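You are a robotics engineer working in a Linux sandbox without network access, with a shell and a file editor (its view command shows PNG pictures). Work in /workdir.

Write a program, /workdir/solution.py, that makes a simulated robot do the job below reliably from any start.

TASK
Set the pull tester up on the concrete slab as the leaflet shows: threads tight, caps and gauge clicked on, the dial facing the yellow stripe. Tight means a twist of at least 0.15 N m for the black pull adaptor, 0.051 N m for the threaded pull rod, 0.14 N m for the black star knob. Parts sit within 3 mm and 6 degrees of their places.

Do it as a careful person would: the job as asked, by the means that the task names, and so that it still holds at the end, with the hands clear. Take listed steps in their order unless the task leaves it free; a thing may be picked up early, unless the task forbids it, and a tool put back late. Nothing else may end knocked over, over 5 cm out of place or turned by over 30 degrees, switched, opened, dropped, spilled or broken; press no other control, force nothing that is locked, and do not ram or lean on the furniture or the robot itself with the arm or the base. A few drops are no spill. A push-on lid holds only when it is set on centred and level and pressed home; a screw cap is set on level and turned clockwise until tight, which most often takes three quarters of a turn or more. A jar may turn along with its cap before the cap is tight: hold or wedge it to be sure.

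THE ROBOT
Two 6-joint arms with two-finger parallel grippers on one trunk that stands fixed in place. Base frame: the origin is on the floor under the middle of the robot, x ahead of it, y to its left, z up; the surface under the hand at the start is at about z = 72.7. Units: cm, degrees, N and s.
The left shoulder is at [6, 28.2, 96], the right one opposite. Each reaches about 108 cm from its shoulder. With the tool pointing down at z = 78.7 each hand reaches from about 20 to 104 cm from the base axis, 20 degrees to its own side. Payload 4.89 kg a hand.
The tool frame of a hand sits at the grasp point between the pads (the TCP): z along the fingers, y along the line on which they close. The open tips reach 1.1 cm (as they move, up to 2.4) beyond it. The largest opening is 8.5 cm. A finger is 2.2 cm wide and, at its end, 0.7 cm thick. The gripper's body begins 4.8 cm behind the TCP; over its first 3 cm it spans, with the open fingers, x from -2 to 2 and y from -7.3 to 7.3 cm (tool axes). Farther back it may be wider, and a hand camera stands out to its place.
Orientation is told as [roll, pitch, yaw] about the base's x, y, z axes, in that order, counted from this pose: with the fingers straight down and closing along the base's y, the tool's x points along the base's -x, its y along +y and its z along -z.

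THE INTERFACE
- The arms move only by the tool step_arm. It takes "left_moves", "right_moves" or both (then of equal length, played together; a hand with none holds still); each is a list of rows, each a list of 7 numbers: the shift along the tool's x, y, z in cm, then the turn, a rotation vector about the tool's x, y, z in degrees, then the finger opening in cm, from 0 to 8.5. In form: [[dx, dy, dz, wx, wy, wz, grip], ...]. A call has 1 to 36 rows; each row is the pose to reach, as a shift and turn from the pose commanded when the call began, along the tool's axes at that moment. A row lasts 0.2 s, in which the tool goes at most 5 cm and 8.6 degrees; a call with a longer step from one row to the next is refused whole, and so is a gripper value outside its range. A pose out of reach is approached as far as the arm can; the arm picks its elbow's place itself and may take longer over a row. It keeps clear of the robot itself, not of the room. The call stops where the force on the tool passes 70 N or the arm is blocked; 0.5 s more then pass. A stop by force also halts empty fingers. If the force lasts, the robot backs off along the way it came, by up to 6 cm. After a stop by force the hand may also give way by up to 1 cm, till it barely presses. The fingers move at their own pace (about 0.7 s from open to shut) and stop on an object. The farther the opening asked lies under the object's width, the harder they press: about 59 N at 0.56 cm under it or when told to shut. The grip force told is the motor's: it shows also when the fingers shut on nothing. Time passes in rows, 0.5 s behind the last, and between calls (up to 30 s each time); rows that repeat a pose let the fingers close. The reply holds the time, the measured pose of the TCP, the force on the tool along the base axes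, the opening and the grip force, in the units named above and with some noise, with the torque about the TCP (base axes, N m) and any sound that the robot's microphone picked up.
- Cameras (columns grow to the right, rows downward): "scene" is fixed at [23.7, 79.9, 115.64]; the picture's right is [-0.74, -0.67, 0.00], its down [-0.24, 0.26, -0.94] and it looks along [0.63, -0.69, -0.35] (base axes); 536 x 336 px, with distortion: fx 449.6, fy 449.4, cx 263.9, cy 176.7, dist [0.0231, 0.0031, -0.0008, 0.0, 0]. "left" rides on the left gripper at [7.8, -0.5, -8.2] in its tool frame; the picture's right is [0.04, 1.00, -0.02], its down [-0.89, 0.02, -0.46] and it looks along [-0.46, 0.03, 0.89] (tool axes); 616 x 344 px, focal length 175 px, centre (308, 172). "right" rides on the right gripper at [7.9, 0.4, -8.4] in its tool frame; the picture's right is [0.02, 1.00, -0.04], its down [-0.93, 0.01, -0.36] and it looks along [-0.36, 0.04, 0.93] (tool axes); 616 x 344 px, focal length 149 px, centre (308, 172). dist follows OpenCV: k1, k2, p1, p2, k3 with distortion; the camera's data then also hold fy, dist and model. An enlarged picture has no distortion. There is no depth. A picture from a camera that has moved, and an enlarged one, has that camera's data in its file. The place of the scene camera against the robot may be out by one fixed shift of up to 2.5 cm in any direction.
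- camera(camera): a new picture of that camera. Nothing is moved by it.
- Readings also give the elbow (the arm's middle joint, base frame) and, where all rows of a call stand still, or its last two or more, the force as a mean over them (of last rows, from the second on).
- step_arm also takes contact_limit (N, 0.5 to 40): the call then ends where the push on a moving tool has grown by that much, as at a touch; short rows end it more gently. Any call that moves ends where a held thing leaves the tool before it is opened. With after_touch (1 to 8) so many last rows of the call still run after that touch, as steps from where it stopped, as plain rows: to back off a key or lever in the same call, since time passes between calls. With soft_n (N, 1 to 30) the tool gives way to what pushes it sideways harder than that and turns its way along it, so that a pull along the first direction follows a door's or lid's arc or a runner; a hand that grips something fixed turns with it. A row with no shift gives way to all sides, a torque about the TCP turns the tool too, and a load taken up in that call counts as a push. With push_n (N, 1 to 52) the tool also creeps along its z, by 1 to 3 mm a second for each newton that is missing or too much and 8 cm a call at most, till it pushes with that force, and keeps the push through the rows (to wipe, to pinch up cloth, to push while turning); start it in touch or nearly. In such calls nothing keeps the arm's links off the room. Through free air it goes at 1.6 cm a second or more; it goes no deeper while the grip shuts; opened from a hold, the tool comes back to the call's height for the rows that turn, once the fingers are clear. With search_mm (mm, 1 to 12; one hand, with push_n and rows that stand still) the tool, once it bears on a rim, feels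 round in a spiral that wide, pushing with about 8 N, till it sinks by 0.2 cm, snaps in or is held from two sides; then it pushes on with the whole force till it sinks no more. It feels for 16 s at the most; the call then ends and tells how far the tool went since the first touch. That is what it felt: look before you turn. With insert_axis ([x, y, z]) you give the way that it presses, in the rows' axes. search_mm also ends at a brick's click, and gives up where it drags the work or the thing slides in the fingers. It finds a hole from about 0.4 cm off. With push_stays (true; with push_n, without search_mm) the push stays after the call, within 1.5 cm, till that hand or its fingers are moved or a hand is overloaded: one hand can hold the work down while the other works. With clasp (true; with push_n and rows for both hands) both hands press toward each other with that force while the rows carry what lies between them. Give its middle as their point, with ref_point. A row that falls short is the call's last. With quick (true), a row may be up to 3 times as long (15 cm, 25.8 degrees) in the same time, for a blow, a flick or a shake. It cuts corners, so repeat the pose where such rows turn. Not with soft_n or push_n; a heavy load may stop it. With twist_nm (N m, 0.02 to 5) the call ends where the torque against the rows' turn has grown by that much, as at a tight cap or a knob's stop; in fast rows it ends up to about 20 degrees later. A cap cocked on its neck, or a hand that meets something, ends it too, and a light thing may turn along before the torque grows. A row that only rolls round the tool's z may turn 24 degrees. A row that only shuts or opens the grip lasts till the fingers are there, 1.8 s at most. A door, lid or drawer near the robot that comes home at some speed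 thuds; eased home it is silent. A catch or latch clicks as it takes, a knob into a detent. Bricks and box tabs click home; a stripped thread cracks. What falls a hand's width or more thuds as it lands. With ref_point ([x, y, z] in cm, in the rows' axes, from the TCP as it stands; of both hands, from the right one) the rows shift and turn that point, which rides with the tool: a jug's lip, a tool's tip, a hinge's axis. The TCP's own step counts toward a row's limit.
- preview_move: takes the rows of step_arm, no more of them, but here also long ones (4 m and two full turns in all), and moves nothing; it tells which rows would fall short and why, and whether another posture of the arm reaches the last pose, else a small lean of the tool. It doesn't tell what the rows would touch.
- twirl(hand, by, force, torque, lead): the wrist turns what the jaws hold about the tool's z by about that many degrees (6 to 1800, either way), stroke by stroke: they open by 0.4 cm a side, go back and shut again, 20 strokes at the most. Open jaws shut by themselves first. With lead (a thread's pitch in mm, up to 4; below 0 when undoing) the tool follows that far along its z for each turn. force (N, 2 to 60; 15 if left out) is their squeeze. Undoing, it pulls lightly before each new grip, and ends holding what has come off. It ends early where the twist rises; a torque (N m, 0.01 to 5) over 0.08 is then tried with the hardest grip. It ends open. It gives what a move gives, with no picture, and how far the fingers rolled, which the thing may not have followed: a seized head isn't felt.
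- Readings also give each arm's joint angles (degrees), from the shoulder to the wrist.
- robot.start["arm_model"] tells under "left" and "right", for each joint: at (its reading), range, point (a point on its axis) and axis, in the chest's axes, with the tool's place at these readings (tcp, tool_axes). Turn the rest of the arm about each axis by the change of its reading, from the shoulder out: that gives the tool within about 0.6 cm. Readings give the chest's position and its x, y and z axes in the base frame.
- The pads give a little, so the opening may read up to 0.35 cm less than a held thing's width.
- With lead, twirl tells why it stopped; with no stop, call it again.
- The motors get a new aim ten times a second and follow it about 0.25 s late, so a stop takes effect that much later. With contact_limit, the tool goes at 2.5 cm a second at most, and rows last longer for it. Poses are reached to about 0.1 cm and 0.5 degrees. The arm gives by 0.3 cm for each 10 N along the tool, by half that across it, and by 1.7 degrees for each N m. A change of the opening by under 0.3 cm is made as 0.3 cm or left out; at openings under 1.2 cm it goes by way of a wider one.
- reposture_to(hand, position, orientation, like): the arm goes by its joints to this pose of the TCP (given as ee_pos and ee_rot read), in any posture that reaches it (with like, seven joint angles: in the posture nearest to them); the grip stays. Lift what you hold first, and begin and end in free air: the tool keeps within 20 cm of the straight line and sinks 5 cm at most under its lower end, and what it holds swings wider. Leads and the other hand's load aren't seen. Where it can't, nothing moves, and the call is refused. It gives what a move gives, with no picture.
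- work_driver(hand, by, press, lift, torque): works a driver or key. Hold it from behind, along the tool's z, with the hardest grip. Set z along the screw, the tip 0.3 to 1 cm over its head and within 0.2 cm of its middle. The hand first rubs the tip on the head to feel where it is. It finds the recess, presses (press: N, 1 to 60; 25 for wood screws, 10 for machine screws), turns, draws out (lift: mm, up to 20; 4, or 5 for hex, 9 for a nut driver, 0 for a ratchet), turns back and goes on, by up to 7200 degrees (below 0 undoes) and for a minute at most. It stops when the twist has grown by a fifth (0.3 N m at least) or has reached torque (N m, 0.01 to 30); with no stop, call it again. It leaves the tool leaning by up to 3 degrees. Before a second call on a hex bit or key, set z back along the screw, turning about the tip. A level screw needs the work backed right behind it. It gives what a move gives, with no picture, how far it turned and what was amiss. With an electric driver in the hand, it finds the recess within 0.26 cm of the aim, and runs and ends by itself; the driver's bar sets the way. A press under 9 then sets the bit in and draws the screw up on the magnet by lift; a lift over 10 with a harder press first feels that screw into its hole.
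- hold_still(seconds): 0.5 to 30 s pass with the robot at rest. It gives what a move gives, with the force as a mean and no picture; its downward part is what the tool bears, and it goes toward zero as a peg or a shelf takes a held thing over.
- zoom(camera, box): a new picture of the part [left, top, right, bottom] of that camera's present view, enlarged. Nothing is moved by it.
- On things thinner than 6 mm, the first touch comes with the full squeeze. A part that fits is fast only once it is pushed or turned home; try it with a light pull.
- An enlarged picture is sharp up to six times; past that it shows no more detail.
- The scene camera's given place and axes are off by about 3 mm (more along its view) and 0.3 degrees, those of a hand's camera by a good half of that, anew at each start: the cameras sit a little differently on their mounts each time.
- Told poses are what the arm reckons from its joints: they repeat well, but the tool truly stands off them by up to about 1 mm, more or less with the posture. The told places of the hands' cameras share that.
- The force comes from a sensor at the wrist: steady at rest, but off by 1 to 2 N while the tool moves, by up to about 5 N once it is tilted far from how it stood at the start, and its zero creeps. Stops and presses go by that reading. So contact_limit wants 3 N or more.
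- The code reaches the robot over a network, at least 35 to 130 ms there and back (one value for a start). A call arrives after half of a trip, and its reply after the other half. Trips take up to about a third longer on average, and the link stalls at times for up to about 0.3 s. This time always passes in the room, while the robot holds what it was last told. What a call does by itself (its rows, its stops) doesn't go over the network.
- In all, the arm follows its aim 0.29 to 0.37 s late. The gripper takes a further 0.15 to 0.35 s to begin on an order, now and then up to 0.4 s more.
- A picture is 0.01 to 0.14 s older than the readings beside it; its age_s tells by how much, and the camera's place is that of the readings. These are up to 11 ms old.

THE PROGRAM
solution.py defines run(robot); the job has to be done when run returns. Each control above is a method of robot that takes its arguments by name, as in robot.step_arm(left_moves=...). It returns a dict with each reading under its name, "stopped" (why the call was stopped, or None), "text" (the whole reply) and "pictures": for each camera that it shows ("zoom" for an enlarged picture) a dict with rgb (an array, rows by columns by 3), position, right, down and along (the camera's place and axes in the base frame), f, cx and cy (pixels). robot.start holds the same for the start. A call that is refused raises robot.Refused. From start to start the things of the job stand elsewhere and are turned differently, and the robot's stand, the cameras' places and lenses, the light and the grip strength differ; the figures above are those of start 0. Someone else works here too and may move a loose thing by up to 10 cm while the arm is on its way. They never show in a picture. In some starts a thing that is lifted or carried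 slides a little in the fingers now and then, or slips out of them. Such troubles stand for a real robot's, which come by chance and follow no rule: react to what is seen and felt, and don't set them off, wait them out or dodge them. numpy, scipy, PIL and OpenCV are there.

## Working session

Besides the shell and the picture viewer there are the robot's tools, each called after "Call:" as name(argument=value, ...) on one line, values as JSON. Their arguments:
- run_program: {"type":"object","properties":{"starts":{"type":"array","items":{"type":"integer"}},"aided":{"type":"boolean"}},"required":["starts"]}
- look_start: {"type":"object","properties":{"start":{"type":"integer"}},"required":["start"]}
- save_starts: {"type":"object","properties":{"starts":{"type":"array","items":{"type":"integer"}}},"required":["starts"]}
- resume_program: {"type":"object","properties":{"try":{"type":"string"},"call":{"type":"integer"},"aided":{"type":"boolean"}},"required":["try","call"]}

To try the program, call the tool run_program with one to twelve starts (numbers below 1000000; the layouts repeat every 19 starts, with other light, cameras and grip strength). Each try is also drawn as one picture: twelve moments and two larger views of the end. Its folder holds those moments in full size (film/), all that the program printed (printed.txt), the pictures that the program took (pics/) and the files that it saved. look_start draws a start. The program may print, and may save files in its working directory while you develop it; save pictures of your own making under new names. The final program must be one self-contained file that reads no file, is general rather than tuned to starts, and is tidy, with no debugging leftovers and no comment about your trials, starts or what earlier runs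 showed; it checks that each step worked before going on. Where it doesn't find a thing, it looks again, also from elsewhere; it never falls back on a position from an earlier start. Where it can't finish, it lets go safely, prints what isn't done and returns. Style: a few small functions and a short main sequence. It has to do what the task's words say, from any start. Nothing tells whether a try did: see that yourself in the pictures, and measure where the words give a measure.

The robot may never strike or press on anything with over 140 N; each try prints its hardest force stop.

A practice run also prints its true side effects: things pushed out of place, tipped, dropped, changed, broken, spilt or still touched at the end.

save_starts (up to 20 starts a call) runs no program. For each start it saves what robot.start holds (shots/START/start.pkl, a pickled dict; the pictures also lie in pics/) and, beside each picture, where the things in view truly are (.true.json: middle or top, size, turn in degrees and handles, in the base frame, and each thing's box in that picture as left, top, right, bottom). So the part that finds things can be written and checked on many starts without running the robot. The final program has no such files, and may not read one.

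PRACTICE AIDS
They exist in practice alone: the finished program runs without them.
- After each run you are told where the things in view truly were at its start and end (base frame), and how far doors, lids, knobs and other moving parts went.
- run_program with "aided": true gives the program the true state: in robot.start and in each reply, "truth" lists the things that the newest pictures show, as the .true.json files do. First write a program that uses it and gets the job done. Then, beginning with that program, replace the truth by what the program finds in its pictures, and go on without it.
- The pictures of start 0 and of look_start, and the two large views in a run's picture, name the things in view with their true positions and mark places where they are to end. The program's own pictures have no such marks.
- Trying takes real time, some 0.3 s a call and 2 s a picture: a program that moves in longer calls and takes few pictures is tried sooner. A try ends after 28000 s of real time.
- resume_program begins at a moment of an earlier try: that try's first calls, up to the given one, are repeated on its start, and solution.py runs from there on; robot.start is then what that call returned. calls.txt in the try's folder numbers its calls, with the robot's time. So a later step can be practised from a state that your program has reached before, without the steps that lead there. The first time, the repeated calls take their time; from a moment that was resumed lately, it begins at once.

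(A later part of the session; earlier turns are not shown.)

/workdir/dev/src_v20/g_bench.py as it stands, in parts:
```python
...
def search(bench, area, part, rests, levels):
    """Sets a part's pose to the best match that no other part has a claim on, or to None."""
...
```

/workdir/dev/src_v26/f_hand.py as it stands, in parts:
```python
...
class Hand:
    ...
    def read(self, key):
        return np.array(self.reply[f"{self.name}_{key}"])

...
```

```bash
cd /workdir && cat src/c_vision.py src/d_search.py src/e_calib.py; cat build.py; cat ed.py; cat lg.sh sm.sh st.sh; cat dev/trace.py
```

```text
# ---------------------------------------------------------------- pictures

def blur(image, sigma):
    return cv2.GaussianBlur(np.float32(image), (0, 0), sigma)


def sample(image, pixels):
    return cv2.remap(image, np.float32(pixels), None, cv2.INTER_LINEAR)


def slopes(rgb):
    smooth = np.log(blur(rgb, 0.9) + 15)
    return [cv2.Sobel(smooth, cv2.CV_32F, *order, scale=1 / 8) for order in ((1, 0), (0, 1))]


def edge_map(rgb, sigma):
    """Edges as vectors of doubled angle, so that it doesn't matter which side is the brighter one."""
    du, dv = slopes(rgb)
    field = np.dstack([(du * du - dv * dv).sum(-1), (2 * du * dv).sum(-1)])
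    return blur(field / (norm(field, axis=-1, keepdims=True) + 0.045 ** 2), sigma)


def doubled(directions):
    """What edge_map holds on a line that runs in this direction."""
    x, y = np.moveaxis(unit(directions), -1, 0)
    return np.stack([y * y - x * x, -2 * x * y], -1)


def level_grid(centre, half, per_cm):
    xs, ys = (np.arange(-h, h, 1 / per_cm) + c for c, h in zip(centre, np.broadcast_to(half, 2)))
    return np.stack(np.broadcast_arrays(xs[None], ys[:, None], centre[2]), -1)


class View:
    """A picture with its camera. The mount corrects the camera's told place."""

    def __init__(self, picture, mount=SAME):
        self.rgb = picture["rgb"]
        self.size = np.array(self.rgb.shape[1::-1])
        self.f, self.centre = picture["f"], np.array([picture["cx"], picture["cy"]]) - 0.5
        self.told = shift(*picture["position"])
        axes = np.column_stack([picture[key] for key in ("right", "down", "along")])
        self.told[:3, :3] = Rotation.from_matrix(axes).as_matrix()
        self.pose = self.told @ mount
        self.slopes = slopes(self.rgb)

    @property
    def eye(self):
        return self.pose[:3, 3]

    def per_cm(self, point):
        return self.f / norm(point - self.eye)

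    def project(self, points):
        local = carry(inv(self.pose), points)
        return self.centre + self.f * local[..., :2] / np.maximum(local[..., 2:], 0.1)

    def shows(self, points):
        pixels = self.project(points)
        return np.all((pixels > 3) & (pixels < self.size - 4), axis=-1)

    def on_level(self, pixels, z):
        rays = (pixels - self.centre) / self.f @ self.pose[:3, :2].T + self.pose[:3, 2]
        return self.eye + rays * (z - self.eye[2]) / rays[..., 2:]


# ---------------------------------------------------------------- matching shapes to pictures

def edge_offsets(view, pairs, spread):
    """For each outline point: its normal in the picture, how far off an edge lies along it, and how clearly."""
    pixels = view.project(pairs)
    normal = unit(pixels[:, 1] - pixels[:, 0])[:, ::-1] * (1, -1)
    width = max(spread * view.per_cm(pairs[:, 0].mean(0)), 0.9)
    steps = np.arange(-3 * width, 3 * width, 0.25 if width < 3 else 0.5)
    probes = pixels[:, :1] + normal[:, None] * steps[:, None]
    du, dv = (sample(slope, probes) for slope in view.slopes)
    nu, nv = np.float32(normal).T[..., None, None]
    strength = np.maximum(norm(du * nu + dv * nv, axis=-1) - norm(du * nv - dv * nu, axis=-1), 0)
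    strength = ndimage.gaussian_filter1d(strength, 2)
    peaks = strength * (strength == ndimage.maximum_filter1d(strength, 5))
    votes = peaks ** 2 / (peaks ** 2 + 0.04 ** 2) * np.exp(-0.5 * (steps / width) ** 2)
    return normal, votes @ steps / (votes.sum(1) + 1e-6), votes.max(1), width


def fit(views, shape, pose, freedom, reach=0.25):
    """Draws a shape onto the pictures' edges. Gives its pose and the share of its outline that was found.

    Freedom is the likely error in x, y, z, in the turns about these, and in size."""
    def moved(x):
        x = x * freedom
        return about(middle, shift(*x[:3]) @ turn(*x[3:6]) @ np.diag([1 + x[6]] * 3 + [1])) @ pose

    middle, x = carry(pose, shape.middle), np.zeros(7)
    outlines = [shape.outline(pose, view.eye) for view in views]
    shown = [view.shows(carry(pose, outline[:, 0])) for view, outline in zip(views, outlines)]
    outlines = [outline[inside] if inside.mean() > 0.3 else outline for outline, inside in zip(outlines, shown)]
    for spread in np.geomspace(reach, 0.02, 12):
        rows, wanted = [np.eye(7)], [-x]
        trials = [moved(x + step) for step in np.eye(8, 7, -1) * 0.01]
        for view, outline in zip(views, outlines):
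            placed = np.array([carry(trial, outline) for trial in trials])
            normal, offset, weight, width = edge_offsets(view, placed[0], spread)
            pixels, gain = view.project(placed[:, :, 0]), np.sqrt(weight) / width
            rows.append((((pixels[1:] - pixels[0]) * normal).sum(-1) * 100 * gain).T)
            wanted.append(offset * gain)
        x += np.linalg.lstsq(np.vstack(rows), np.concatenate(wanted), rcond=None)[0]
    found = [edge_offsets(view, carry(moved(x), outline), 0.05)[2].mean() for view, outline in zip(views, outlines)]
    return moved(x), np.mean(sorted(found)[-3:])


def best_pose(views, outline, poses):
    """The pose in which an outline lies best on the pictures' edges."""
    poses, outline, score = np.array(poses), outline[::len(outline) // 250 + 1], 0
    for view in views:
        pixels = view.project(np.einsum("pij,nkj->pnki", poses[:, :3, :3], outline) + poses[:, None, None, :3, 3])
        field = edge_map(view.rgb, 0.1 * view.per_cm(poses[0, :3, 3]))
        score = score + (sample(field, pixels[:, :, 0]) * doubled(pixels[:, :, 1] - pixels[:, :, 0])).sum((1, 2))
    return poses[np.argmax(score)]


class Area:
    """The edges that several views show on a stretch of the table, less those of known things."""

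    def __init__(self, views, centre, half, per_cm=6, known=()):
        self.views, self.per_cm, self.layers, self.fields = views, per_cm, {}, []
        self.grid, self.margin = level_grid(centre, half, per_cm), int(max(90, 10 * per_cm))
        for view in views:
            pixels, fresh = view.project(self.grid), np.ones(self.grid.shape[:2], np.uint8)
            for thing in known:
                outline = view.project(carry(thing.pose, thing.shape.outline(thing.pose, view.eye)[:, 0]))
                for x, y, _ in (view.on_level(outline, centre[2]) - self.grid[0, 0]) * per_cm:
                    cv2.circle(fresh, (round(x), round(y)), round(0.35 * per_cm), 0, -1)
            edges = edge_map(sample(blur(view.rgb, 0.1 + 0.3 * view.per_cm(centre) / per_cm), pixels), 0.7)
            share = ndimage.minimum_filter(view.shows(self.grid), 5) * unit(view.eye - self.grid)[..., 2] ** 2
            self.fields.append(np.float32(np.dstack([edges * fresh[..., None], np.ones_like(fresh)]) * share[..., None]))

    def layer(self, z):
        """The views' edges as they fall together at this height."""
        if z not in self.layers:
            total, corner = 0, self.grid[0, 0]
            for view, field in zip(self.views, self.fields):
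                ratio = (view.eye[2] - z) / (view.eye[2] - corner[2])
                zoom = np.c_[ratio * np.eye(2), (1 - ratio) * (view.eye - corner)[:2] * self.per_cm]
                total = total + cv2.warpAffine(field, zoom, field.shape[1::-1])
            self.layers[z] = [np.pad(total[..., k] / (total[..., 2] + 0.3), self.margin) for k in (0, 1)]
        return self.layers[z]

    def match(self, outline):
        """For each place, how well the outline lies on edges there."""
        score, runs = np.zeros(self.grid.shape[:2], np.float32), (outline[:, 1] - outline[:, 0])[:, :2]
        corners, heights = self.margin + np.round(outline[:, 0, :2] * self.per_cm), np.round(outline[:, 0, 2] * 2) / 2
        for (x, y), z, wanted in zip(np.int32(corners).tolist(), heights.tolist(), doubled(runs).tolist()):
            for plane, amount in zip(self.layer(z), wanted):
                score = cv2.scaleAdd(plane[y:y + score.shape[0], x:x + score.shape[1]], amount, score)
        return score / len(outline)

    def spots(self, shape, rests, span, count):
        """The poses in which a shape most likely lies here: like one of the given ones, turned by up to the span."""
        best, which, poses = -np.inf, 0, []
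        for rest in rests:
            outline = carry(rest, shape.outline(rest, carry(rest, shape.middle) + 40 * UP))
            outline = outline[abs(unit(outline[:, 1] - outline[:, 0])[:, 2]) < 0.9]
            outline = outline[::len(outline) // 90 + 1]
            step = 130 / self.per_cm / norm(outline[:, 0, :2], axis=1).max()
            for yaw in np.arange(0, span, step):
                poses.append(turn(z=yaw) @ rest)
                score = self.match(carry(turn(z=yaw), outline))
                best, which = np.maximum(best, score), np.where(score > best, len(poses) - 1, which)
        peaks = np.flatnonzero(best == ndimage.maximum_filter(best, 9))
        peaks = peaks[np.argsort(-best.flat[peaks])[:count]]
        return [shift(*self.grid.reshape(-1, 3)[peak, :2]) @ poses[which.flat[peak]] for peak in peaks]

    def nearest(self, point):
        return sorted((view for view in self.views if view.shows(point)), key=lambda view: norm(view.eye - point))[:4]


def colour(views, shape, pose):
    """A thing's lightness against its surroundings, its redness and its blueness, as logarithms."""
    points = carry(pose, shape.middle + 0.75 * (shape.points - shape.middle))
    tints = []
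    for view in views:
        red, green, blue = np.log(sample(view.rgb, view.project(points[None]))[0, view.shows(points)] + 8.0).T
        tints += zip(green - np.log(np.median(view.rgb[::4, ::4, 1]) + 8), red - green, blue - green)
    return np.median(tints or [(9, 9, 9)], 0)


def yellowest(views, shape, poses):
    return sorted(poses, key=lambda pose: colour(views, shape, pose)[2])


# ---------------------------------------------------------------- how a hand's camera truly sits

def speckles(view, grid):
    grey = np.log(sample(view.rgb, view.project(grid)).mean(-1) + 8)
    spots = blur(grey, 1.2) - blur(grey, 4)
    plain = ndimage.maximum_filter(blur(abs(spots), 5), 9) < 0.05
    return np.clip(spots, -0.1, 0.1) * plain


def match_speckles(one, other, centre):
    """The pixels in which two views show the same patches of the concrete."""
    grid = level_grid(centre, 8, 30)
    first, second, pairs = speckles(one, grid), speckles(other, grid), []
    for i, j in product(range(30, 420, 30), repeat=2):
        patch = first[i:i + 45, j:j + 45]
        if np.mean(patch == 0) < 0.1:
            score = cv2.matchTemplate(second[i - 30:i + 75, j - 30:j + 75], patch, cv2.TM_CCOEFF_NORMED)
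            if score.max() > 0.65:
                y, x = np.array(ndimage.center_of_mass(np.maximum(score - 0.8 * score.max(), 0))) / 30 - 1
                pairs.append(grid[i + 22, j + 22] + [(0, 0, 0), (x, y, 0)])
    pairs = np.reshape(pairs, (-1, 2, 3))
    return one, one.project(pairs[:, 0]), other, other.project(pairs[:, 1])


def solve_mount(views, centre):
    """The correction of the camera's place under which all views agree on the slab's top."""
    def misfit(x):
        for view in views:
            view.pose = view.told @ shift(*x[:3]) @ turn(*x[3:])
        gaps = [(u.on_level(a, centre[2]) - v.on_level(b, centre[2]))[:, :2] for u, a, v, b in matches]
        return np.r_[np.concatenate(gaps).ravel(), x * 0.03]

    x = np.zeros(6)
    for spread in (0.05, 0.01):
        matches = [match_speckles(views[k], views[k - 1], centre) for k in range(len(views))]
        x = optimize.least_squares(misfit, x, loss="cauchy", f_scale=spread).x
        misfit(x)
    return shift(*x[:3]) @ turn(*x[3:])


"""build.py [final] [stop=N] [resume=TRY:STEP] [extra=file]"""
import sys,glob,pickle,base64,zlib
A=dict(a.split('=') if '=' in a else (a,1) for a in sys.argv[1:])
s=''.join(open(f).read() for f in sorted(glob.glob('/workdir/src/*.py')))
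if 'final' not in A:
    R=None; n=0
    if 'resume' in A:
        t,i=A['resume'].split(':'); n,S=pickle.load(open(f'/workdir/runs/{t}/state{i}.pkl','rb')); R=base64.b64encode(zlib.compress(pickle.dumps((-1 if i=='S' else int(i),S)))); print('resume',t,'call',n)
    s+=f"\nSTOP_AT={A.get('stop',99)}\nRESUME={R!r}\nCALL0={n}\n"+open('/workdir/dev/trace.py').read()
    if 'extra' in A: s+=open(A['extra']).read()
compile(s,'solution.py','exec'); open('/workdir/solution.py','w').write(s)
import glob
def sub(a,b):
    hits=[f for f in glob.glob('/workdir/src/*.py')+['/workdir/dev/trace.py'] if a in open(f).read()]
    assert len(hits)==1 and open(hits[0]).read().count(a)==1,(a,hits)
    s=open(hits[0]).read(); open(hits[0],'w').write(s.replace(a,b))
def redef(name,text):
    """replace top-level def/class `name` by text"""
    import re
    for f in glob.glob('/workdir/src/*.py'):
        s=open(f).read(); m=re.search(rf'^(def|class) {name}\b.*?(?=^\n\n\S|\n\n\Z|\Z)',s,re.S|re.M)
        if m:
            rest=s[m.end():].lstrip('\n'); new=text.strip('\n')
            open(f,'w').write(s[:m.start()]+(new+'\n\n\n' if new else '')+rest); return
    raise KeyError(name)
#!/bin/bash
# lg.sh RUN FROM TO : log between two call numbers
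awk -v a=$2 -v b=$3 '/^      \. /{n=$2} n>=a && n<=b' /workdir/runs/$1/log.txt | sed -E "s/(left|right) joints allow a turn[^]]*\]//; s/stopped in row ([0-9]+) \((left|right) hand\): the force on the tool changed.*/TOUCH/; s/; the commanded.*//; s/^      \. //; s/, /,/g" | cut -c1-${4:-190}
#!/bin/bash
# sm.sh RUN [FROMPART] [width]: log without the calls
awk -v p="== ${2:-0} " 'index($0,p)==1{f=1} f' /workdir/runs/$1/log.txt | grep -v '^      \. \|^    [ a-z~]\|^  File\|^Traceback' | sed -E 's/ t=[0-9]+ cpu=[0-9.]+//; s/ +/ /g; s/\[ /[/g; s/ \]/]/g; s/ true tilt/ tt/' | cut -c1-${3:-170}
#!/bin/bash
# st.sh RUN PART [width]: log of one part, short
awk -v p="== $2 " '/^== /{f=index($0,p)==1} f' /workdir/runs/$1/log.txt | sed -E "s/(left|right) joints allow a turn[^]]*\]//; s/, /,/g; s/ +/ /g; s/; the comm.*//; s/^ \. ([0-9]+) [0-9.]+/\1/; s/stopped in row [0-9]+ \((left|right) hand\): the (force|torque)[^;]*/STOP/; s/ t=[0-9]+ cpu=[0-9.]+//; s/\{'twist_nm': ([0-9.]+)\}/tw\1/; s/\{'contact_limit': ([0-9.]+)\}/cl\1/; s/the (left|right) tool went since the first touch/went/" | cut -c1-${3:-150}


# ================= dev only
import sys,pickle,time,base64,zlib,traceback
np.set_printoptions(suppress=True,linewidth=200,precision=2)
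DEV={'n':0,'t':0,'truth':{},'bench':None}
class Proxy:
    def __init__(s,r): s.r=r; s.start=r.start; s.Refused=r.Refused; note(r.start)
    def __getattr__(s,k):
        def f(**a):
            fell=k=='step_arm' and len(a)==1 and inject(a)
            r=getattr(s.r,k)(**a); DEV['n']+=1; note(r)
            if fell: r=dict(r,stopped='the held thing left the tool',text=r['text']+'\nINJECTED')
            if k not in('zoom','camera','preview_move'):
                h=a.get('hand') or ('left' if 'left_moves' in a else 'right')
                ex=[l[:100] for l in r['text'].split('\n') if not l.startswith(('left_','right_','chest','time'))]
                o={x:(np.round(v,2).tolist() if x!='hand' else '') for x,v in a.items() if 'moves' not in x and x not in('hand','insert_axis')}
                print(f"      . {DEV['n']} {r['time']} {h[0]} {o or ''}",r[h+'_ee_pos'],r[h+'_ee_rot'],'F',r[h+'_ft_force'],'T',r[h+'_wrist_torque'][2],'g',r[h+'_finger_gap'],r[h+'_grip_force'],*ex)
            return r
        return f
def inject(a):
    (key,rows),=a.items(); b=DEV['bench']
    if not(b and b.busy and b.busy.load and key[0]==b.busy.name[0] and DEV.get('drop') and rows[0][6]==0): return False
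    way=np.cumsum(norm(np.diff(np.vstack([np.zeros(3),np.array(rows)[:,:3]]),axis=0),axis=1)); i=np.searchsorted(way,DEV['drop'])
    if i==len(rows): DEV['drop']-=way[-1]; return False
    w=float(b.busy.read('finger_gap')+.7); DEV['drop']=None
    a[key]=rows[:i]+[r[:6]+[w] for r in (rows[i:i+2]+[rows[min(i+1,len(rows)-1)]]*2)]; return True
_bi=Bench.__init__
def _bench(s,r): _bi(s,r); DEV['bench']=s; DEV['rng']=np.random.default_rng(int(abs(r.start['left_ee_pos'][0]*100+r.start['right_ee_pos'][1]*1e4)))
Bench.__init__=_bench
def note(r):
    DEV['last']=r.get('truth') or DEV.get('last')
    DEV['t']=r.get('time',DEV['t'])
    fresh={}
    for t in r.get('truth') or []: fresh.setdefault(t['name'].split()[-1],[]).append(t)
    for k,v in fresh.items(): DEV['truth'][k]=v+[dict(t,old=1) for t in DEV['truth'].get(k,[]) if all(norm(np.subtract(t['centre'],u['centre']))>1 for u in v)][:1]
def ps(P): return 'None' if P is None else f"{P[:3,3]} yaw {bearing(P[:3,0]):.1f} tilt {np.degrees(np.arccos(np.clip(P[2,2],-1,1))):.1f}"
def versus(part,pose=None):
    pose=part.pose if pose is None else pose; ts=DEV['truth'].get(part.name.split()[-1])
    if not ts: return ''
    if pose is None: return 'TRUE '+str([(t['centre'],t['tilt']) for t in ts])
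    m=carry(pose,part.shape.middle); t=min(ts,key=lambda t:norm(m-t['centre'])); return f"err {m-t['centre']} true tilt {t['tilt']}"+(' (old)' if t.get('old') else '')
def state(b):
    return dict(size=b.size,busy=b.busy and b.busy.name,ground=b.ground,hands=[(h.mount,h.aim,h.opening) for h in b.hands],
                fixtures=[(t.shape.made,t.pose) for t in b.fixtures],board=b.fixtures.index(b.board),parts=[p.pose for p in b.parts])
_si=Shape.__init__
def _shape(s,bodies,size=1.0): _si(s,bodies,size); s.made=(bodies,size)
Shape.__init__=_shape
def trace(name,say,before=None):
    if name not in globals(): return
    f=globals()[name]
    def g(*a,**k):
        if before: before(*a,**k)
        t=time.process_time()
        try: r=f(*a,**k)
        except Trouble as e: print(f"  {name} !! {e} [{DEV['n']}] fits",np.array(DEV.get('q',[])[-3:])); raise
        x=say(r,*a,**k)
        if x is not None: print(f"  {name} [{DEV['n']} t={DEV['t']:.0f} cpu={time.process_time()-t:.1f}]",x)
        return r
    globals()[name]=g
def _mark(bench,part,act):
    if act is not install: return
    i=bench.parts.index(part); print(f"== {i} {part.name} call {DEV['n']} t={DEV['t']}"); pickle.dump((DEV['n'],state(bench)),open(f'state{i}.pkl','wb')); sys.stdout.flush()
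    if i>=STOP_AT: raise SystemExit
def _plan(r,bench,part,*a): return None if part not in bench.parts or sys._getframe(2).f_code.co_name=='fetch_early' else f"{part.name} "+('None' if r is None else f"{r.hand.name} grasp {r.grasp[:3,3]} pick {ps(part.pose@r.grasp@DOWNWARD)} put {ps(r.goal@r.grasp@DOWNWARD)}")
trace('fit',lambda r,*a,**k:DEV.setdefault('q',[]).append(r[1]))
trace('find_fixture',lambda r,*a:f"{ps(r[0])} size {r[1]:.3f} q {r[2]:.2f}")
trace('measure_slab',lambda r,b,h:f"{h.name} {ps(b.slab.pose)} size {r:.4f} mount {h.mount[:3,3]} {turn_of(h.mount)} true {[(t['centre'],t['yaw'],round(t['size'][0]/24,4),round(t['foot_top_z'][0]+t['size'][0]/4,2)) for t in DEV['truth'].get('slab',[])]}")
trace('matches',lambda r,b,a,p,*x,**k:f"{p.name} px{a.per_cm:.0f} "+(f"q {r[0][1]:.2f} {ps(r[0][0])} {versus(p,r[0][0])}" if r else 'none'))
trace('seek',lambda r,b,p,*a:f"{p.name} {ps(p.pose)} {versus(p)}")
trace('plan_seating',_plan); trace('plan_relay',_plan)
trace('inspect',lambda r,h,p:f"{p.name} q {np.array(DEV['q'][-3:])} {ps(p.pose)} {versus(p)}")
def _held(h): return next(p for p in DEV['bench'].parts if p.shape is h.load.shape)
trace('sight_load',lambda r,h:f"{_held(h).name} q {np.array(DEV['q'][-3:])} {'SLID' if r is not h.load.held else ''} {carry(r,h.load.shape.middle)-carry(h.load.held,h.load.shape.middle)} {turn_of(r@inv(h.load.held))} {versus(_held(h),h.pose@r)}")
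trace('lower',lambda r,h,g,*a,**k:f"{r} off {(h.pose-g)[:3,3]}")
trace('confirm',lambda r,b,p:f"{p.name} q {max(DEV['q'][-(6 if p.kind.period in(36,60) else 1):]):.2f} off {ps(inv(b.slab.pose@p.seat)@p.pose)} {versus(p)} {b.sounds}")
trace('follow_slab',lambda r,b,*a:f"{b.busy.name} q {DEV['q'][-1]:.2f} moved {(b.slab.pose-inv(r)@b.slab.pose)[:2,3]} {turn_of(r)[2]:.2f} err {[(b.slab.pose[:2,3]-t['centre'][:2],round(bearing(b.slab.pose[:3,0])-t['yaw'],1)) for t in DEV['truth'].get('slab',[])[:1]]}".replace('array','').replace('np.float64',''))
trace('put_back',lambda *a:'')
trace('tighten',lambda r,h,t:f"{r} {h.read('wrist_torque')}")
def _stock(r,b): pickle.dump((DEV['n'],state(b)),open('stateS.pkl','wb')); pickle.dump(DEV['truth'],open('truth.pkl','wb')); return None if STOP_AT>=0 else sys.exit()
trace('take_stock',_stock)
trace('persist',lambda *a,**k:None,_mark)
if RESUME:
    def take_stock(b):
        i,S=pickle.loads(zlib.decompress(base64.b64decode(RESUME)))
        b.size=S['size']; b.ground=S['ground']; b.fixtures=[Thing(Shape(*m),p) for m,p in S['fixtures']]; b.slab=b.fixtures[0]; b.board=b.fixtures[S['board']]
        for h,(m,sl,o) in zip(b.hands,S['hands']):
            h.mount,h.aim,h.opening=m,sl,o
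            if h.name==S['busy']: b.busy=h
        b.parts=list_parts(b.size)
        for p,q in zip(b.parts,S['parts']): p.pose=q
        f=persist; globals()['persist']=lambda b,p,*a,**k: f(b,p,*a,**k) if b.parts.index(p)>=i and (i<0 or a[0] is install) else True
_run=run
def run(robot):
    so=sys.stdout; sys.stdout=open('log.txt','w'); msg='done'
    try:
        robot=Proxy(robot)
        if RESUME:
            pics={n:robot.r.camera(camera=n)['pictures'][n] for n in('left','right')}
            robot.start=dict(robot.r.hold_still(seconds=0.5),pictures=pics); DEV['n']=CALL0+3
        _run(robot)
    except SystemExit: msg='stop'
    except Exception as e: traceback.print_exc(file=sys.stdout); msg='EXC '+repr(e)[:100]
    finally: print('END',msg); sys.stdout.close(); sys.stdout=so
```

```bash
cd /workdir && ls runs | tail -12; ./st.sh 026_start8 1 170 | head -60
```

```text
024_start2
025_start5
026_start0
026_start12
026_start15
026_start17
026_start18
026_start2
026_start3
026_start5
026_start8
026_start9
== 1 adaptor call 136 t=231.8
 plan_seating [136] adaptor left grasp [0. 0. 3.87] pick [60.83 7.57 76.92] yaw -60.1 tilt 0.0 put [71.53 0.03 82.71] yaw -20.7 tilt 0.0
137 l [71.32,0.15,85.57] [-0.2,-0.2,52.6] F [0.8,0.2,-0.2] T 0.02 g 6.83 0.1 
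138 l [60.8,7.59,85.52] [-0.1,-0.1,-60.3] F [0.6,0.5,-0.7] T 0.03 g 3.43 0.0 
139 l [60.82,7.57,79.61] [-0.1,-0.1,-60.2] F [-0.4,0.6,-0.1] T 0.03 g 3.43 0.0 
 inspect [140] adaptor q [0.73 0.75 0.4 ] [60.86 7.56 73.05] yaw 34.9 tilt 0.0 err [ 0.06 0.06 -0. ] true tilt 0
141 l [60.85,7.58,79.63] [0.0,-0.1,-55.0] F [0.6,0.5,0.1] T 0.04 g 3.43 0.1 
142 l cl6 [60.85,7.58,76.92] [0.0,-0.1,-55.0] F [1.4,0.5,0.0] T 0.04 g 3.43 0.1 
143 l [60.85,7.58,76.92] [0.0,-0.1,-55.0] F [1.2,0.1,0.0] T 0.04 g 1.84 64.1 
145 l [60.85,7.5,79.66] [0.0,-0.1,-55.0] F [0.1,0.6,-1.3] T -0.01 g 1.84 64.6 
146 l [60.88,7.5,86.14] [0.0,-0.1,-55.0] F [0.6,0.4,-0.8] T 0.02 g 1.84 64.9 
147 l [71.52,-0.05,86.18] [0.0,-0.1,-20.9] F [-0.4,1.0,-1.6] T 0.02 g 1.84 65.2 
 sight_load [148] adaptor q [0.64 0.73 0.73] [0. 0. 0.] [-0. -0. -0.] err [0.04 0.04 0.06] true tilt 0
149 l [71.49,-0.0,84.46] [0.1,-0.1,-20.9] F [0.4,0.7,-0.5] T 0.03 g 1.84 64.7 
150 l cl3.5 [71.5,-0.01,83.92] [0.1,-0.1,-20.9] F [0.0,-0.1,0.1] T 0.02 g 1.84 64.7 STOP
 lower [150] True off [-0.01 -0.05 1.21]
151 l [71.49,-0.01,83.91] [0.1,-0.1,-20.9] F [0.0,-0.3,0.0] T 0.02 g 2.83 0.0 
152 l [71.48,-0.01,83.94] [0.0,-0.1,39.2] F [0.2,0.3,0.3] T 0.03 g 2.83 0.5 
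153 l [71.49,-0.04,84.05] [-0.1,-0.2,39.2] F [0.8,-0.3,2.1] T 0.02 g 1.65 0.6 
154 l tw0.14 [71.7,0.06,84.27] [0.3,-0.2,-138.8] F [1.9,2.6,7.9] T 0.1 g 1.65 0.1 
155 l [71.7,0.07,84.32] [0.3,-0.2,-138.8] F [0.1,0.2,-1.3] T 0.03 g 2.83 0.0 
156 l [71.38,-0.12,83.8] [0.3,0.3,17.6] F [0.0,0.7,-0.1] T 0.05 g 2.83 0.0 
157 l [71.37,-0.12,83.81] [0.3,0.3,41.1] F [-0.4,-0.6,-0.2] T 0.02 g 2.83 0.0 
158 l [71.36,-0.13,83.82] [0.3,0.3,41.0] F [0.1,-0.2,-0.1] T 0.02 g 1.65 0.2 stopped in row 2 (left hand): the held thing left the tool
The adaptor: it slipped out of the fingers.
159 l [71.37,-0.12,83.81] [0.3,0.3,41.1] F [0.3,0.2,-0.4] T 0.03 g 3.24 0.1 
160 l [71.39,-0.12,87.83] [0.3,0.3,41.1] F [0.3,0.4,-1.2] T 0.02 g 3.24 0.0 
161 l [71.38,-0.12,107.0] [0.3,0.3,41.1] F [0.6,-0.1,-0.6] T 0.02 g 3.24 0.0 
162 l [68.47,-6.99,107.02] [0.1,0.2,-0.1] F [0.6,0.5,-0.7] T 0.03 g 8.48 0.0 
164 l [80.69,-4.59,107.02] [-4.7,-7.7,0.2] F [-0.4,0.7,-0.5] T 0.03 g 8.48 0.1 
165 l [80.7,-4.59,107.04] [-4.7,-7.8,0.2] F [0.1,0.9,-0.5] T 0.02 g 8.48 0.0 
167 l [83.14,7.61,107.07] [-1.5,-2.7,-0.1] F [-0.2,-0.1,-1.0] T 0.04 g 8.48 0.1 
168 l [83.14,7.61,106.94] [-1.5,-2.7,-0.1] F [-0.1,0.0,-0.6] T 0.04 g 8.48 0.1 
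170 l [68.51,7.04,106.96] [0.1,0.1,-0.1] F [0.9,1.2,-1.4] T 0.03 g 8.48 0.0 
 follow_slab [171] left q 0.33 moved [-0.12 0.16] -0.88 err [(([ 0.01,-0.01]),(0.4))]
172 l [71.4,0.14,106.93] [0.0,0.0,-21.7] F [0.0,1.4,-1.4] T 0.04 g 3.48 0.1 
173 l [71.44,0.21,86.18] [0.0,0.0,-21.7] F [0.2,0.2,-0.4] T 0.04 g 3.48 0.0 
 follow_slab [174] left q 0.48 moved [ 0.01 -0.01] -0.01 err [(([ 0.02,-0.03]),(0.4))]
175 l [71.45,0.21,86.2] [0.0,0.0,-21.7] F [0.5,0.5,-0.4] T 0.03 g 3.48 0.0 
176 l cl6 [71.46,0.21,84.16] [0.1,0.0,-21.7] F [0.7,0.2,0.7] T 0.04 g 3.48 0.3 STOP
177 l [71.44,0.2,84.25] [0.1,-0.1,-21.7] F [0.7,0.5,1.5] T 0.04 g 2.89 0.2 
178 l [71.46,0.22,84.09] [0.1,0.0,38.4] F [-0.3,0.6,-1.0] T 0.05 g 2.89 0.0 
179 l [71.45,0.21,84.13] [0.0,0.0,38.4] F [-0.7,0.4,0.6] T 0.04 g 1.67 0.1 
180 l tw0.14 [71.51,0.25,84.01] [0.1,-0.2,-139.6] F [-0.9,0.3,0.4] T 0.05 g 1.67 0.2 
181 l [71.5,0.22,83.92] [0.1,-0.2,-139.6] F [-0.4,0.4,-0.7] T 0.04 g 2.89 0.2 
182 l [71.43,0.22,84.1] [0.0,0.1,16.7] F [0.0,0.7,0.6] T 0.02 g 2.89 0.3 
183 l [71.43,0.19,84.08] [-0.1,0.0,40.2] F [-0.7,0.3,0.9] T 0.04 g 2.89 0.5 
184 l [71.43,0.18,84.11] [0.3,-0.2,40.2] F [-0.2,0.7,-0.2] T 0.03 g 1.73 2.1 
185 l tw0.14 [71.46,0.19,84.06] [0.8,-0.2,-137.5] F [0.6,1.3,2.1] T 0.02 g 1.67 0.4 
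186 l [71.48,0.22,84.01] [0.7,-0.2,-137.6] F [-0.1,1.1,-0.2] T 0.01 g 2.81 0.0 
187 l [71.39,0.2,84.09] [-0.1,0.0,18.7] F [-0.1,-0.3,-0.5] T 0.03 g 2.81 0.7 
188 l [71.39,0.18,84.08] [0.1,-0.1,42.2] F [-0.6,0.6,-0.4] T 0.03 g 2.81 0.1 
189 l [71.39,0.17,84.11] [0.1,-0.1,42.2] F [-0.1,0.1,0.3] T 0.03 g 1.73 0.7 
190 l tw0.14 [71.44,0.27,83.99] [-0.1,-0.2,-135.7] F [0.3,0.7,2.3] T 0.06 g 1.73 0.4 
191 l [71.42,0.27,83.96] [-0.1,-0.2,-135.7] F [-0.7,0.3,-0.3] T 0.05 g 2.81 0.0 
192 l [71.46,0.17,84.2] [-0.3,-0.1,21.0] F [-0.7,0.2,4.2] T 0.01 g 2.81 0.6 
193 l [71.57,0.1,84.23] [-0.6,0.0,44.7] F [0.2,0.6,4.2] T 0.01 g 2.81 0.2 
194 l [71.46,0.13,84.22] [-0.5,0.1,44.7] F [-0.4,0.4,4.8] T 0.04 g 1.73 0.5 
195 l tw0.14 [71.64,0.19,84.16] [-0.6,0.3,-133.7] F [3.4,1.9,5.3] T 0.11 g 1.73 0.8 
196 l [71.64,0.19,84.2] [-0.5,0.3,-133.7] F [-0.1,0.8,-0.1] T 0.05 g 2.81 0.0 
```

```bash
cd /workdir && ./st.sh 026_start0 12 170 | tail -75
```

```text
== 12 star knob call 589 t=1405.0
 plan_seating [589] star knob right grasp [-0.15 0.08 2.98] pick [ 71.22 -33.09 76.58] yaw -31.6 tilt 15.0 put [84.96 8.08 95.09] yaw 19.8 tilt 15.0
590 r [84.91,8.18,98.47] [-0.2,-14.8,20.0] F [1.5,1.2,-0.8] T -0.04 g 4.84 0.1 
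591 r [71.26,-33.08,98.58] [-0.1,-14.8,-31.5] F [1.5,-0.4,-0.6] T -0.01 g 6.45 0.1 
592 r [71.25,-33.08,80.4] [-0.1,-14.8,-31.5] F [1.1,-0.5,-0.2] T 0.01 g 6.45 0.1 
 inspect [593] star knob q [0.69 0.69 0.16] [ 71.49 -33.21 73.6 ] yaw -1.9 tilt 0.0 err [ 0.09 -0.01 -0.07] true tilt 0
594 r [71.36,-33.1,80.4] [-0.1,-14.8,-31.9] F [1.4,-0.9,-0.1] T 0.01 g 6.45 0.1 
595 r cl6 [71.38,-33.11,76.61] [-0.1,-14.8,-32.0] F [1.2,-0.3,-0.3] T -0.01 g 6.45 0.1 
596 r [71.39,-33.12,76.6] [-0.2,-14.8,-31.9] F [1.2,-0.5,-0.2] T -0.01 g 4.87 57.3 
598 r [71.31,-33.08,80.37] [0.2,-15.4,-32.0] F [1.1,-0.9,-1.6] T 0.0 g 4.87 56.8 
599 r [71.17,-33.05,98.81] [0.2,-15.4,-32.0] F [1.4,-0.7,-1.8] T -0.02 g 4.87 56.9 
600 r [84.85,8.09,98.88] [-0.1,-14.8,20.0] F [1.6,1.2,-1.7] T -0.02 g 4.87 57.1 
 sight_load [601] star knob q [0.68 0.69 0.69] [0. 0. 0.] [ 0. -0. -0.] err [0.08 0.03 0.01] true tilt 0
602 r [84.87,8.14,97.2] [-0.1,-14.8,19.9] F [1.4,1.3,-1.5] T -0.02 g 4.87 56.2 
603 r cl3.5 [85.02,8.16,96.38] [-0.2,-14.8,19.9] F [3.2,1.8,-3.9] T -0.02 g 4.87 56.7 STOP
 lower [603] True off [0.03 0.07 1.27]
604 r [84.93,8.09,96.59] [-0.2,-14.8,19.9] F [1.4,1.3,-0.8] T -0.03 g 6.45 0.1 
605 r [84.56,7.81,100.34] [-0.2,-14.8,19.9] F [1.5,1.4,-0.9] T -0.04 g 6.45 0.1 
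606 r [81.13,5.62,110.0] [-0.2,-14.8,19.9] F [1.7,1.1,-1.2] T -0.04 g 6.45 0.0 
607 r [36.94,-29.01,109.69] [0.6,-0.1,0.1] F [0.2,0.6,0.0] T 0.0 g 8.53 0.0 
608 l [80.92,9.8,110.14] [0.1,0.0,-40.1] F [-0.3,0.4,0.2] T 0.0 g 6.45 0.1 
609 l [85.09,8.12,99.65] [0.1,0.0,-40.1] F [-0.3,0.2,0.6] T 0.03 g 6.45 0.1 
 follow_slab [610] left q 0.55 moved [-0.02 0.01] 0.16 err [(([ 0. ,-0.06]),(-0.0))]
611 l [85.09,8.13,99.65] [0.1,0.0,-40.1] F [-0.8,-0.3,0.5] T 0.02 g 6.45 0.0 
612 l cl6 [85.04,8.14,97.38] [0.1,0.0,-40.1] F [0.1,0.5,0.3] T 0.0 g 6.45 0.1 
613 l [85.04,8.14,97.38] [0.1,0.0,-40.1] F [0.3,0.7,0.3] T 0.0 g 6.45 0.0 
614 l [85.06,8.14,97.37] [0.2,-0.1,79.8] F [0.2,0.2,-0.3] T 0.02 g 6.45 0.1 
615 l [85.07,8.15,97.39] [0.2,-0.1,79.8] F [0.7,0.1,0.2] T 0.01 g 4.96 16.4 
616 l tw0.14 [85.13,8.2,97.3] [0.4,0.1,-98.2] F [2.4,2.6,1.7] T -0.01 g 4.96 15.9 
617 l [85.12,8.16,97.26] [0.0,-0.3,-98.2] F [0.4,0.9,-0.1] T -0.02 g 6.39 0.0 
618 l [85.02,8.11,97.29] [-0.4,-0.4,58.7] F [0.3,0.3,-0.6] T 0.01 g 6.39 0.0 
619 l [85.01,8.11,97.28] [-0.2,-0.1,81.9] F [0.2,0.2,0.0] T 0.02 g 6.39 0.1 
620 l [85.05,8.1,97.31] [-0.3,-0.2,81.9] F [3.4,0.4,0.7] T 0.01 g 4.96 16.9 
621 l tw0.14 [85.1,8.21,97.23] [0.0,0.2,-96.0] F [5.4,3.5,0.6] T 0.01 g 4.96 16.6 
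622 l [85.11,8.22,97.23] [0.0,0.2,-96.1] F [1.6,0.6,0.4] T -0.02 g 6.39 0.1 
623 l [84.96,8.1,97.17] [0.2,0.3,60.4] F [0.1,0.7,-0.3] T 0.0 g 6.39 0.1 
624 l [84.95,8.07,97.19] [0.2,0.3,83.7] F [0.4,-0.1,0.4] T 0.0 g 6.39 0.2 
625 l [85.09,8.1,97.25] [0.1,0.4,84.2] F [3.0,0.7,2.8] T -0.02 g 4.93 16.2 
626 l tw0.14 [85.1,8.25,97.18] [0.2,0.9,-94.1] F [5.5,5.4,3.1] T 0.02 g 4.93 16.1 
627 l [85.11,8.26,97.18] [0.2,0.8,-94.2] F [1.1,-0.6,1.1] T 0.01 g 6.32 0.1 
628 l [84.91,7.97,97.09] [0.0,0.4,62.5] F [0.1,-0.1,0.6] T -0.01 g 6.32 0.1 
629 l [84.83,7.9,97.11] [0.0,0.4,85.8] F [1.0,0.1,0.1] T -0.01 g 6.32 0.2 
630 l [85.07,7.95,97.23] [-0.2,0.5,85.8] F [4.2,-0.7,1.4] T -0.03 g 4.87 16.0 
631 l tw0.14 [85.12,8.37,97.16] [0.0,1.0,-91.9] F [5.9,12.9,2.5] T 0.02 g 4.87 16.4 
632 l [85.13,8.46,97.12] [0.0,0.9,-92.0] F [0.3,0.6,0.1] T 0.0 g 6.32 0.1 
633 l [84.8,7.58,97.05] [0.4,0.7,64.6] F [0.7,1.2,-0.5] T 0.0 g 6.32 0.1 
634 l [84.81,7.59,97.05] [0.8,0.5,87.9] F [0.2,0.3,0.0] T -0.01 g 6.32 0.1 
635 l [85.07,7.57,97.2] [0.4,0.4,87.8] F [7.9,0.1,1.1] T -0.05 g 5.64 58.2 
636 l tw0.14 [85.08,8.61,97.1] [0.7,1.5,-89.8] F [5.3,25.1,2.7] T 0.06 g 5.64 58.2 
637 l [85.11,8.78,97.12] [0.6,1.0,-89.9] F [0.1,0.0,-0.1] T 0.01 g 6.39 0.0 
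638 l [84.72,7.0,96.93] [0.2,0.5,66.4] F [0.2,0.4,0.4] T -0.02 g 6.39 0.0 
639 l [84.7,6.9,96.96] [0.7,0.5,90.0] F [0.6,0.9,-0.2] T 0.0 g 6.39 0.1 
640 l [85.03,6.76,97.15] [0.0,0.7,89.5] F [11.8,-3.8,2.9] T -0.16 g 4.87 16.3 
641 l tw0.14 [84.4,6.93,97.15] [0.7,0.7,57.9] F [-2.0,0.9,0.8] T 0.0 g 4.87 16.4 STOP
642 l [84.45,6.89,97.14] [0.6,0.7,58.0] F [0.5,0.1,0.9] T -0.03 g 5.52 0.0 
643 l [84.39,6.92,97.17] [0.7,0.7,58.0] F [-1.3,0.6,3.3] T 0.01 g 4.87 58.0 
644 l tw0.28 [84.26,7.04,97.17] [1.0,0.8,48.5] F [-10.2,5.2,3.3] T 0.16 g 4.87 57.7 
645 l tw0.13 [84.12,7.16,97.16] [1.1,0.9,38.5] F [-14.2,8.6,1.9] T 0.24 g 4.87 58.0 
646 l tw0.08 [83.99,7.3,97.16] [1.0,0.9,32.8] F [-8.5,6.7,3.3] T 0.11 g 4.87 58.2 STOP
 tighten [646] True [-0.24 -0.2 0.11]
647 l [83.95,7.34,97.16] [0.8,0.8,32.9] F [0.4,0.4,-0.2] T 0.0 g 6.48 0.1 
648 l [84.1,7.19,99.58] [1.3,0.9,32.9] F [0.1,-0.2,-0.2] T -0.02 g 6.48 0.2 
 follow_slab [649] left q 0.52 moved [ 0.02 -0. ] 0.06 err [(([ 0.02,-0.06]),(0.0))]
 confirm [650] star knob q 0.27 off [-0.01 -0.01 -0.14] yaw 28.3 tilt 0.0 err [ 0.01 -0.05 -1.1 ] true tilt 0 []
```

```bash
cd /workdir && cat > t20.py <<'E'
import glob,re,sys
import numpy as np
out={1:[],2:[],12:[]}
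for f in sorted(glob.glob('runs/0[12]*/log.txt')):
    L=open(f).read().split('\n'); part=None; size=[]
    for i,l in enumerate(L):
        m=re.search(r'measure_slab.* size ([\d.]+) mount',l)
        if m: size.append(float(m.group(1)))
        if l.startswith('== '): part=int(l.split()[1])
        if l.startswith('  lower [') and part in out and size:
            off=[float(x) for x in re.search(r'off \[(.*)\]',l).group(1).split()]
            F=[re.search(r'F \[(.*?)\]',x) for x in L[i-2:i]]
            z=float(re.search(r'\[[-\d.]+, [-\d.]+, ([\d.]+)\]',L[i-1]).group(1))
            if not all(F) or z<80: continue
            d=np.subtract(*[eval(x.group(1)) for x in F[::-1]])
            sl=[x for x in L[max(0,i-8):i] if 'sight_load' in x]
            e=re.search(r'err \[(.*?)\]',sl[-1]) if sl else None
            ez=float(e.group(1).split()[2]) if e else np.nan
            out[part].append((round((off[2]-ez)/np.mean(size),2),round(off[2]/np.mean(size),2),f.split('/')[1],np.round(d,1).tolist(),'S' if 'search' in ' '.join(L[i-4:i]) else ''))
for k,v in out.items():
    print(k); 
    print('; '.join(f"{a} ({b}) {c[1:3]}.{c[9:]} {d[2]}{s}" for a,b,c,d,s in sorted(v)))
E
python3 t20.py
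```

```text
1
0.7 (0.68) 22.11 -0.2; 0.81 (0.75) 22.10 1.3; nan (0.59) 13.1 8.4S; nan (0.61) 13.1 8.5S; nan (0.54) 13.1 9.6S; nan (0.8) 13.5 7.7S; nan (0.72) 13.5 9.1S; nan (0.69) 13.5 12.0S; nan (0.84) 17.16 0.6; nan (0.76) 19.1 0.8; nan (0.7) 19.16 0.5; nan (1.08) 19.3 0.0; nan (0.8) 19.6 -0.4; nan (0.64) 20.14 1.9; nan (0.75) 20.15 0.5; nan (0.76) 20.18 1.5; nan (1.08) 20.3 -0.7; nan (0.7) 20.4 0.6; nan (0.81) 20.5 0.8; nan (0.8) 20.8 0.0; 0.59 (0.61) 22.9 1.0; 0.6 (0.62) 26.9 1.8; 0.76 (0.79) 26.2 1.2; 0.77 (0.68) 26.17 0.8; 0.77 (0.81) 26.5 0.7; 0.78 (0.85) 26.12 0.5; 0.79 (0.77) 26.15 0.8; 0.81 (0.77) 22.2 0.9; 0.82 (0.71) 26.8 1.2; 0.82 (0.75) 26.18 0.6; 0.83 (0.84) 22.0 1.0; 0.85 (0.81) 22.6 0.9; 0.85 (0.85) 26.3 1.3; 0.88 (0.84) 26.0 0.9; 0.92 (0.87) 22.7 0.8; 1.09 (1.04) 22.5 -0.5; 1.15 (1.08) 22.13 -0.3; 1.19 (1.25) 26.8 0.6
2
1.0 (0.99) 22.10 1.3; nan (0.99) 13.1 5.7S; nan (0.99) 13.1 6.7S; nan (1.16) 13.1 7.2S; nan (1.02) 13.5 7.3S; nan (1.03) 13.5 6.9S; nan (1.07) 13.5 7.6S; nan (1.33) 17.16 0.6S; nan (1.34) 17.16 -0.2S; nan (1.33) 17.16 7.3S; nan (0.97) 19.1 1.2; nan (1.33) 19.16 2.0; nan (1.31) 19.3 1.2; nan (1.09) 19.6 -0.9; nan (1.15) 20.14 -0.9; nan (1.02) 20.15 -1.1; nan (1.19) 20.18 1.9; nan (1.31) 20.3 0.9; nan (0.93) 20.4 1.9; nan (0.94) 20.5 1.2; nan (1.05) 20.8 1.0; 0.92 (0.94) 22.5 0.9; 0.94 (0.84) 26.5 1.5; 0.94 (0.9) 22.7 1.3; 1.04 (1.01) 26.15 1.3; 1.06 (1.02) 26.12 2.1; 1.1 (1.14) 26.9 -0.9; 1.13 (1.14) 22.9 -0.4; 1.14 (1.06) 22.2 1.1; 1.15 (1.09) 26.2 1.0; 1.17 (1.11) 22.6 -0.9; 1.17 (1.23) 26.0 1.1; 1.19 (1.15) 26.8 1.3; 1.19 (1.19) 26.18 0.9; 1.25 (1.22) 22.0 -0.7; 1.28 (1.3) 22.11 0.9; 1.29 (1.2) 26.17 1.1; 1.36 (1.29) 26.3 0.3; 1.37 (1.28) 22.13 0.1
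12
0.98 (0.95) 22.5 1.2; 1.17 (1.04) 22.2 1.5; nan (0.98) 19.1 1.3; nan (1.15) 20.14 1.3; nan (1.2) 20.18 0.2; nan (1.35) 20.3 0.4; nan (0.95) 20.4 0.9; nan (0.89) 20.5 1.0; 0.95 (0.89) 22.7 1.2; 0.98 (0.95) 26.5 0.7; 0.99 (0.96) 26.12 0.2; 1.05 (1.02) 22.10 1.4; 1.06 (1.01) 26.15 -1.5; 1.08 (1.05) 26.8 -0.2; 1.18 (1.11) 26.2 1.0; 1.19 (1.19) 26.9 1.3; 1.23 (1.1) 22.6 1.4; 1.23 (1.24) 26.0 -2.4; 1.25 (1.24) 26.18 1.0; 1.25 (1.3) 26.3 2.0; 1.29 (1.35) 22.11 0.7; 1.39 (1.3) 22.13 1.2
```

```bash
cd /workdir && cat > t21.py <<'E'
import glob,re,sys
import numpy as np
for f in sorted(glob.glob('runs/026*/log.txt')):
    L=open(f).read().split('\n'); part=None; out={1:[],2:[],12:[]}
    for i,l in enumerate(L):
        if l.startswith('== '): part=int(l.split()[1])
        if part in out and re.search(r"'twist_nm': (0.14|0.06)\}",l):
            m=re.search(r' g ([\d.]+) ([\d.]+)',L[i-1])
            if m and 'twist' not in L[i-1]: out[part].append(round(float(m.group(2))))
    print(f.split('/')[1],*[v[:26] for v in out.values()])
E
python3 t21.py | sed 's/, /,/g'
```

```text
026_start0 [17,17,17,18,17,17,38,17,17,17] [23,22,22,22,23,22,23,22,23,23,22,22,22,22,59] [16,17,16,16,58,16]
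026_start12 [26,19,26,19,26,27,26,26,25,11] [31,13,34,13,34,12,33,14,33,14,33,13] [10,24,19,25,12,24,12,25,78,93,22,45,26,14,17,24]
026_start15 [19,19,18,19,18,19,18,18,19] [19,19,20,19,20,19,19,19,20,18,19,19,18,19,49] [17,17,17,17,17,17,18,18,38,6,18,18,18,18]
026_start17 [17,20,21,16,17,21,21,17] [20,18,17,18,18,18,18,18,18,18,19,19,19,19,36] []
026_start18 [20,19,19,19,19,19,19,19,19] [19,19,19,19,19,19,19,19,19,19,19,19,19,19] [18,19,19,19,18,19,18,33,33,18,18,33,17,34,33,5,33,32]
026_start2 [16,16,16,16,16,16,15,16,16] [18,18,18,18,19,19,19,19,19,18,18,18,18,53] [16,15,15,15,16,16,16,16,16,16,16,16,16]
026_start3 [24,25,25,24,24,12,24,25,11,23] [13,13,14,14,15,15,14,15,14,15,14,13,13,14,13] [25,24,24,88,46,41,24,43,24,14,43,34,53,48,13,53,48,26,20,23,24,34,44,23,89,88]
026_start5 [16,17,17,17,17,17,16,17,16,17] [30,29,28,29,29,28,29,28,30,29,28,60] [17,16,16,16,18,18,16,18,16,16,15,17]
026_start8 [1,0,2,1,0,0,0,2,1,0,0,0,0,0,0,0,0,0,0,0,0,0,0,0,0,0] [28,30,30,30,30,30,29,29,30,29,30,30,30] [16,16,17,16,16,16,16,17,17,16,15,16]
026_start9 [12,22,21,22,22,21,20] [24,24,24,24,24,25,25,24,25,24,25,25,24] [13,19,20,21,21,20,62,29,21,20,21,58,61,75,59]
```

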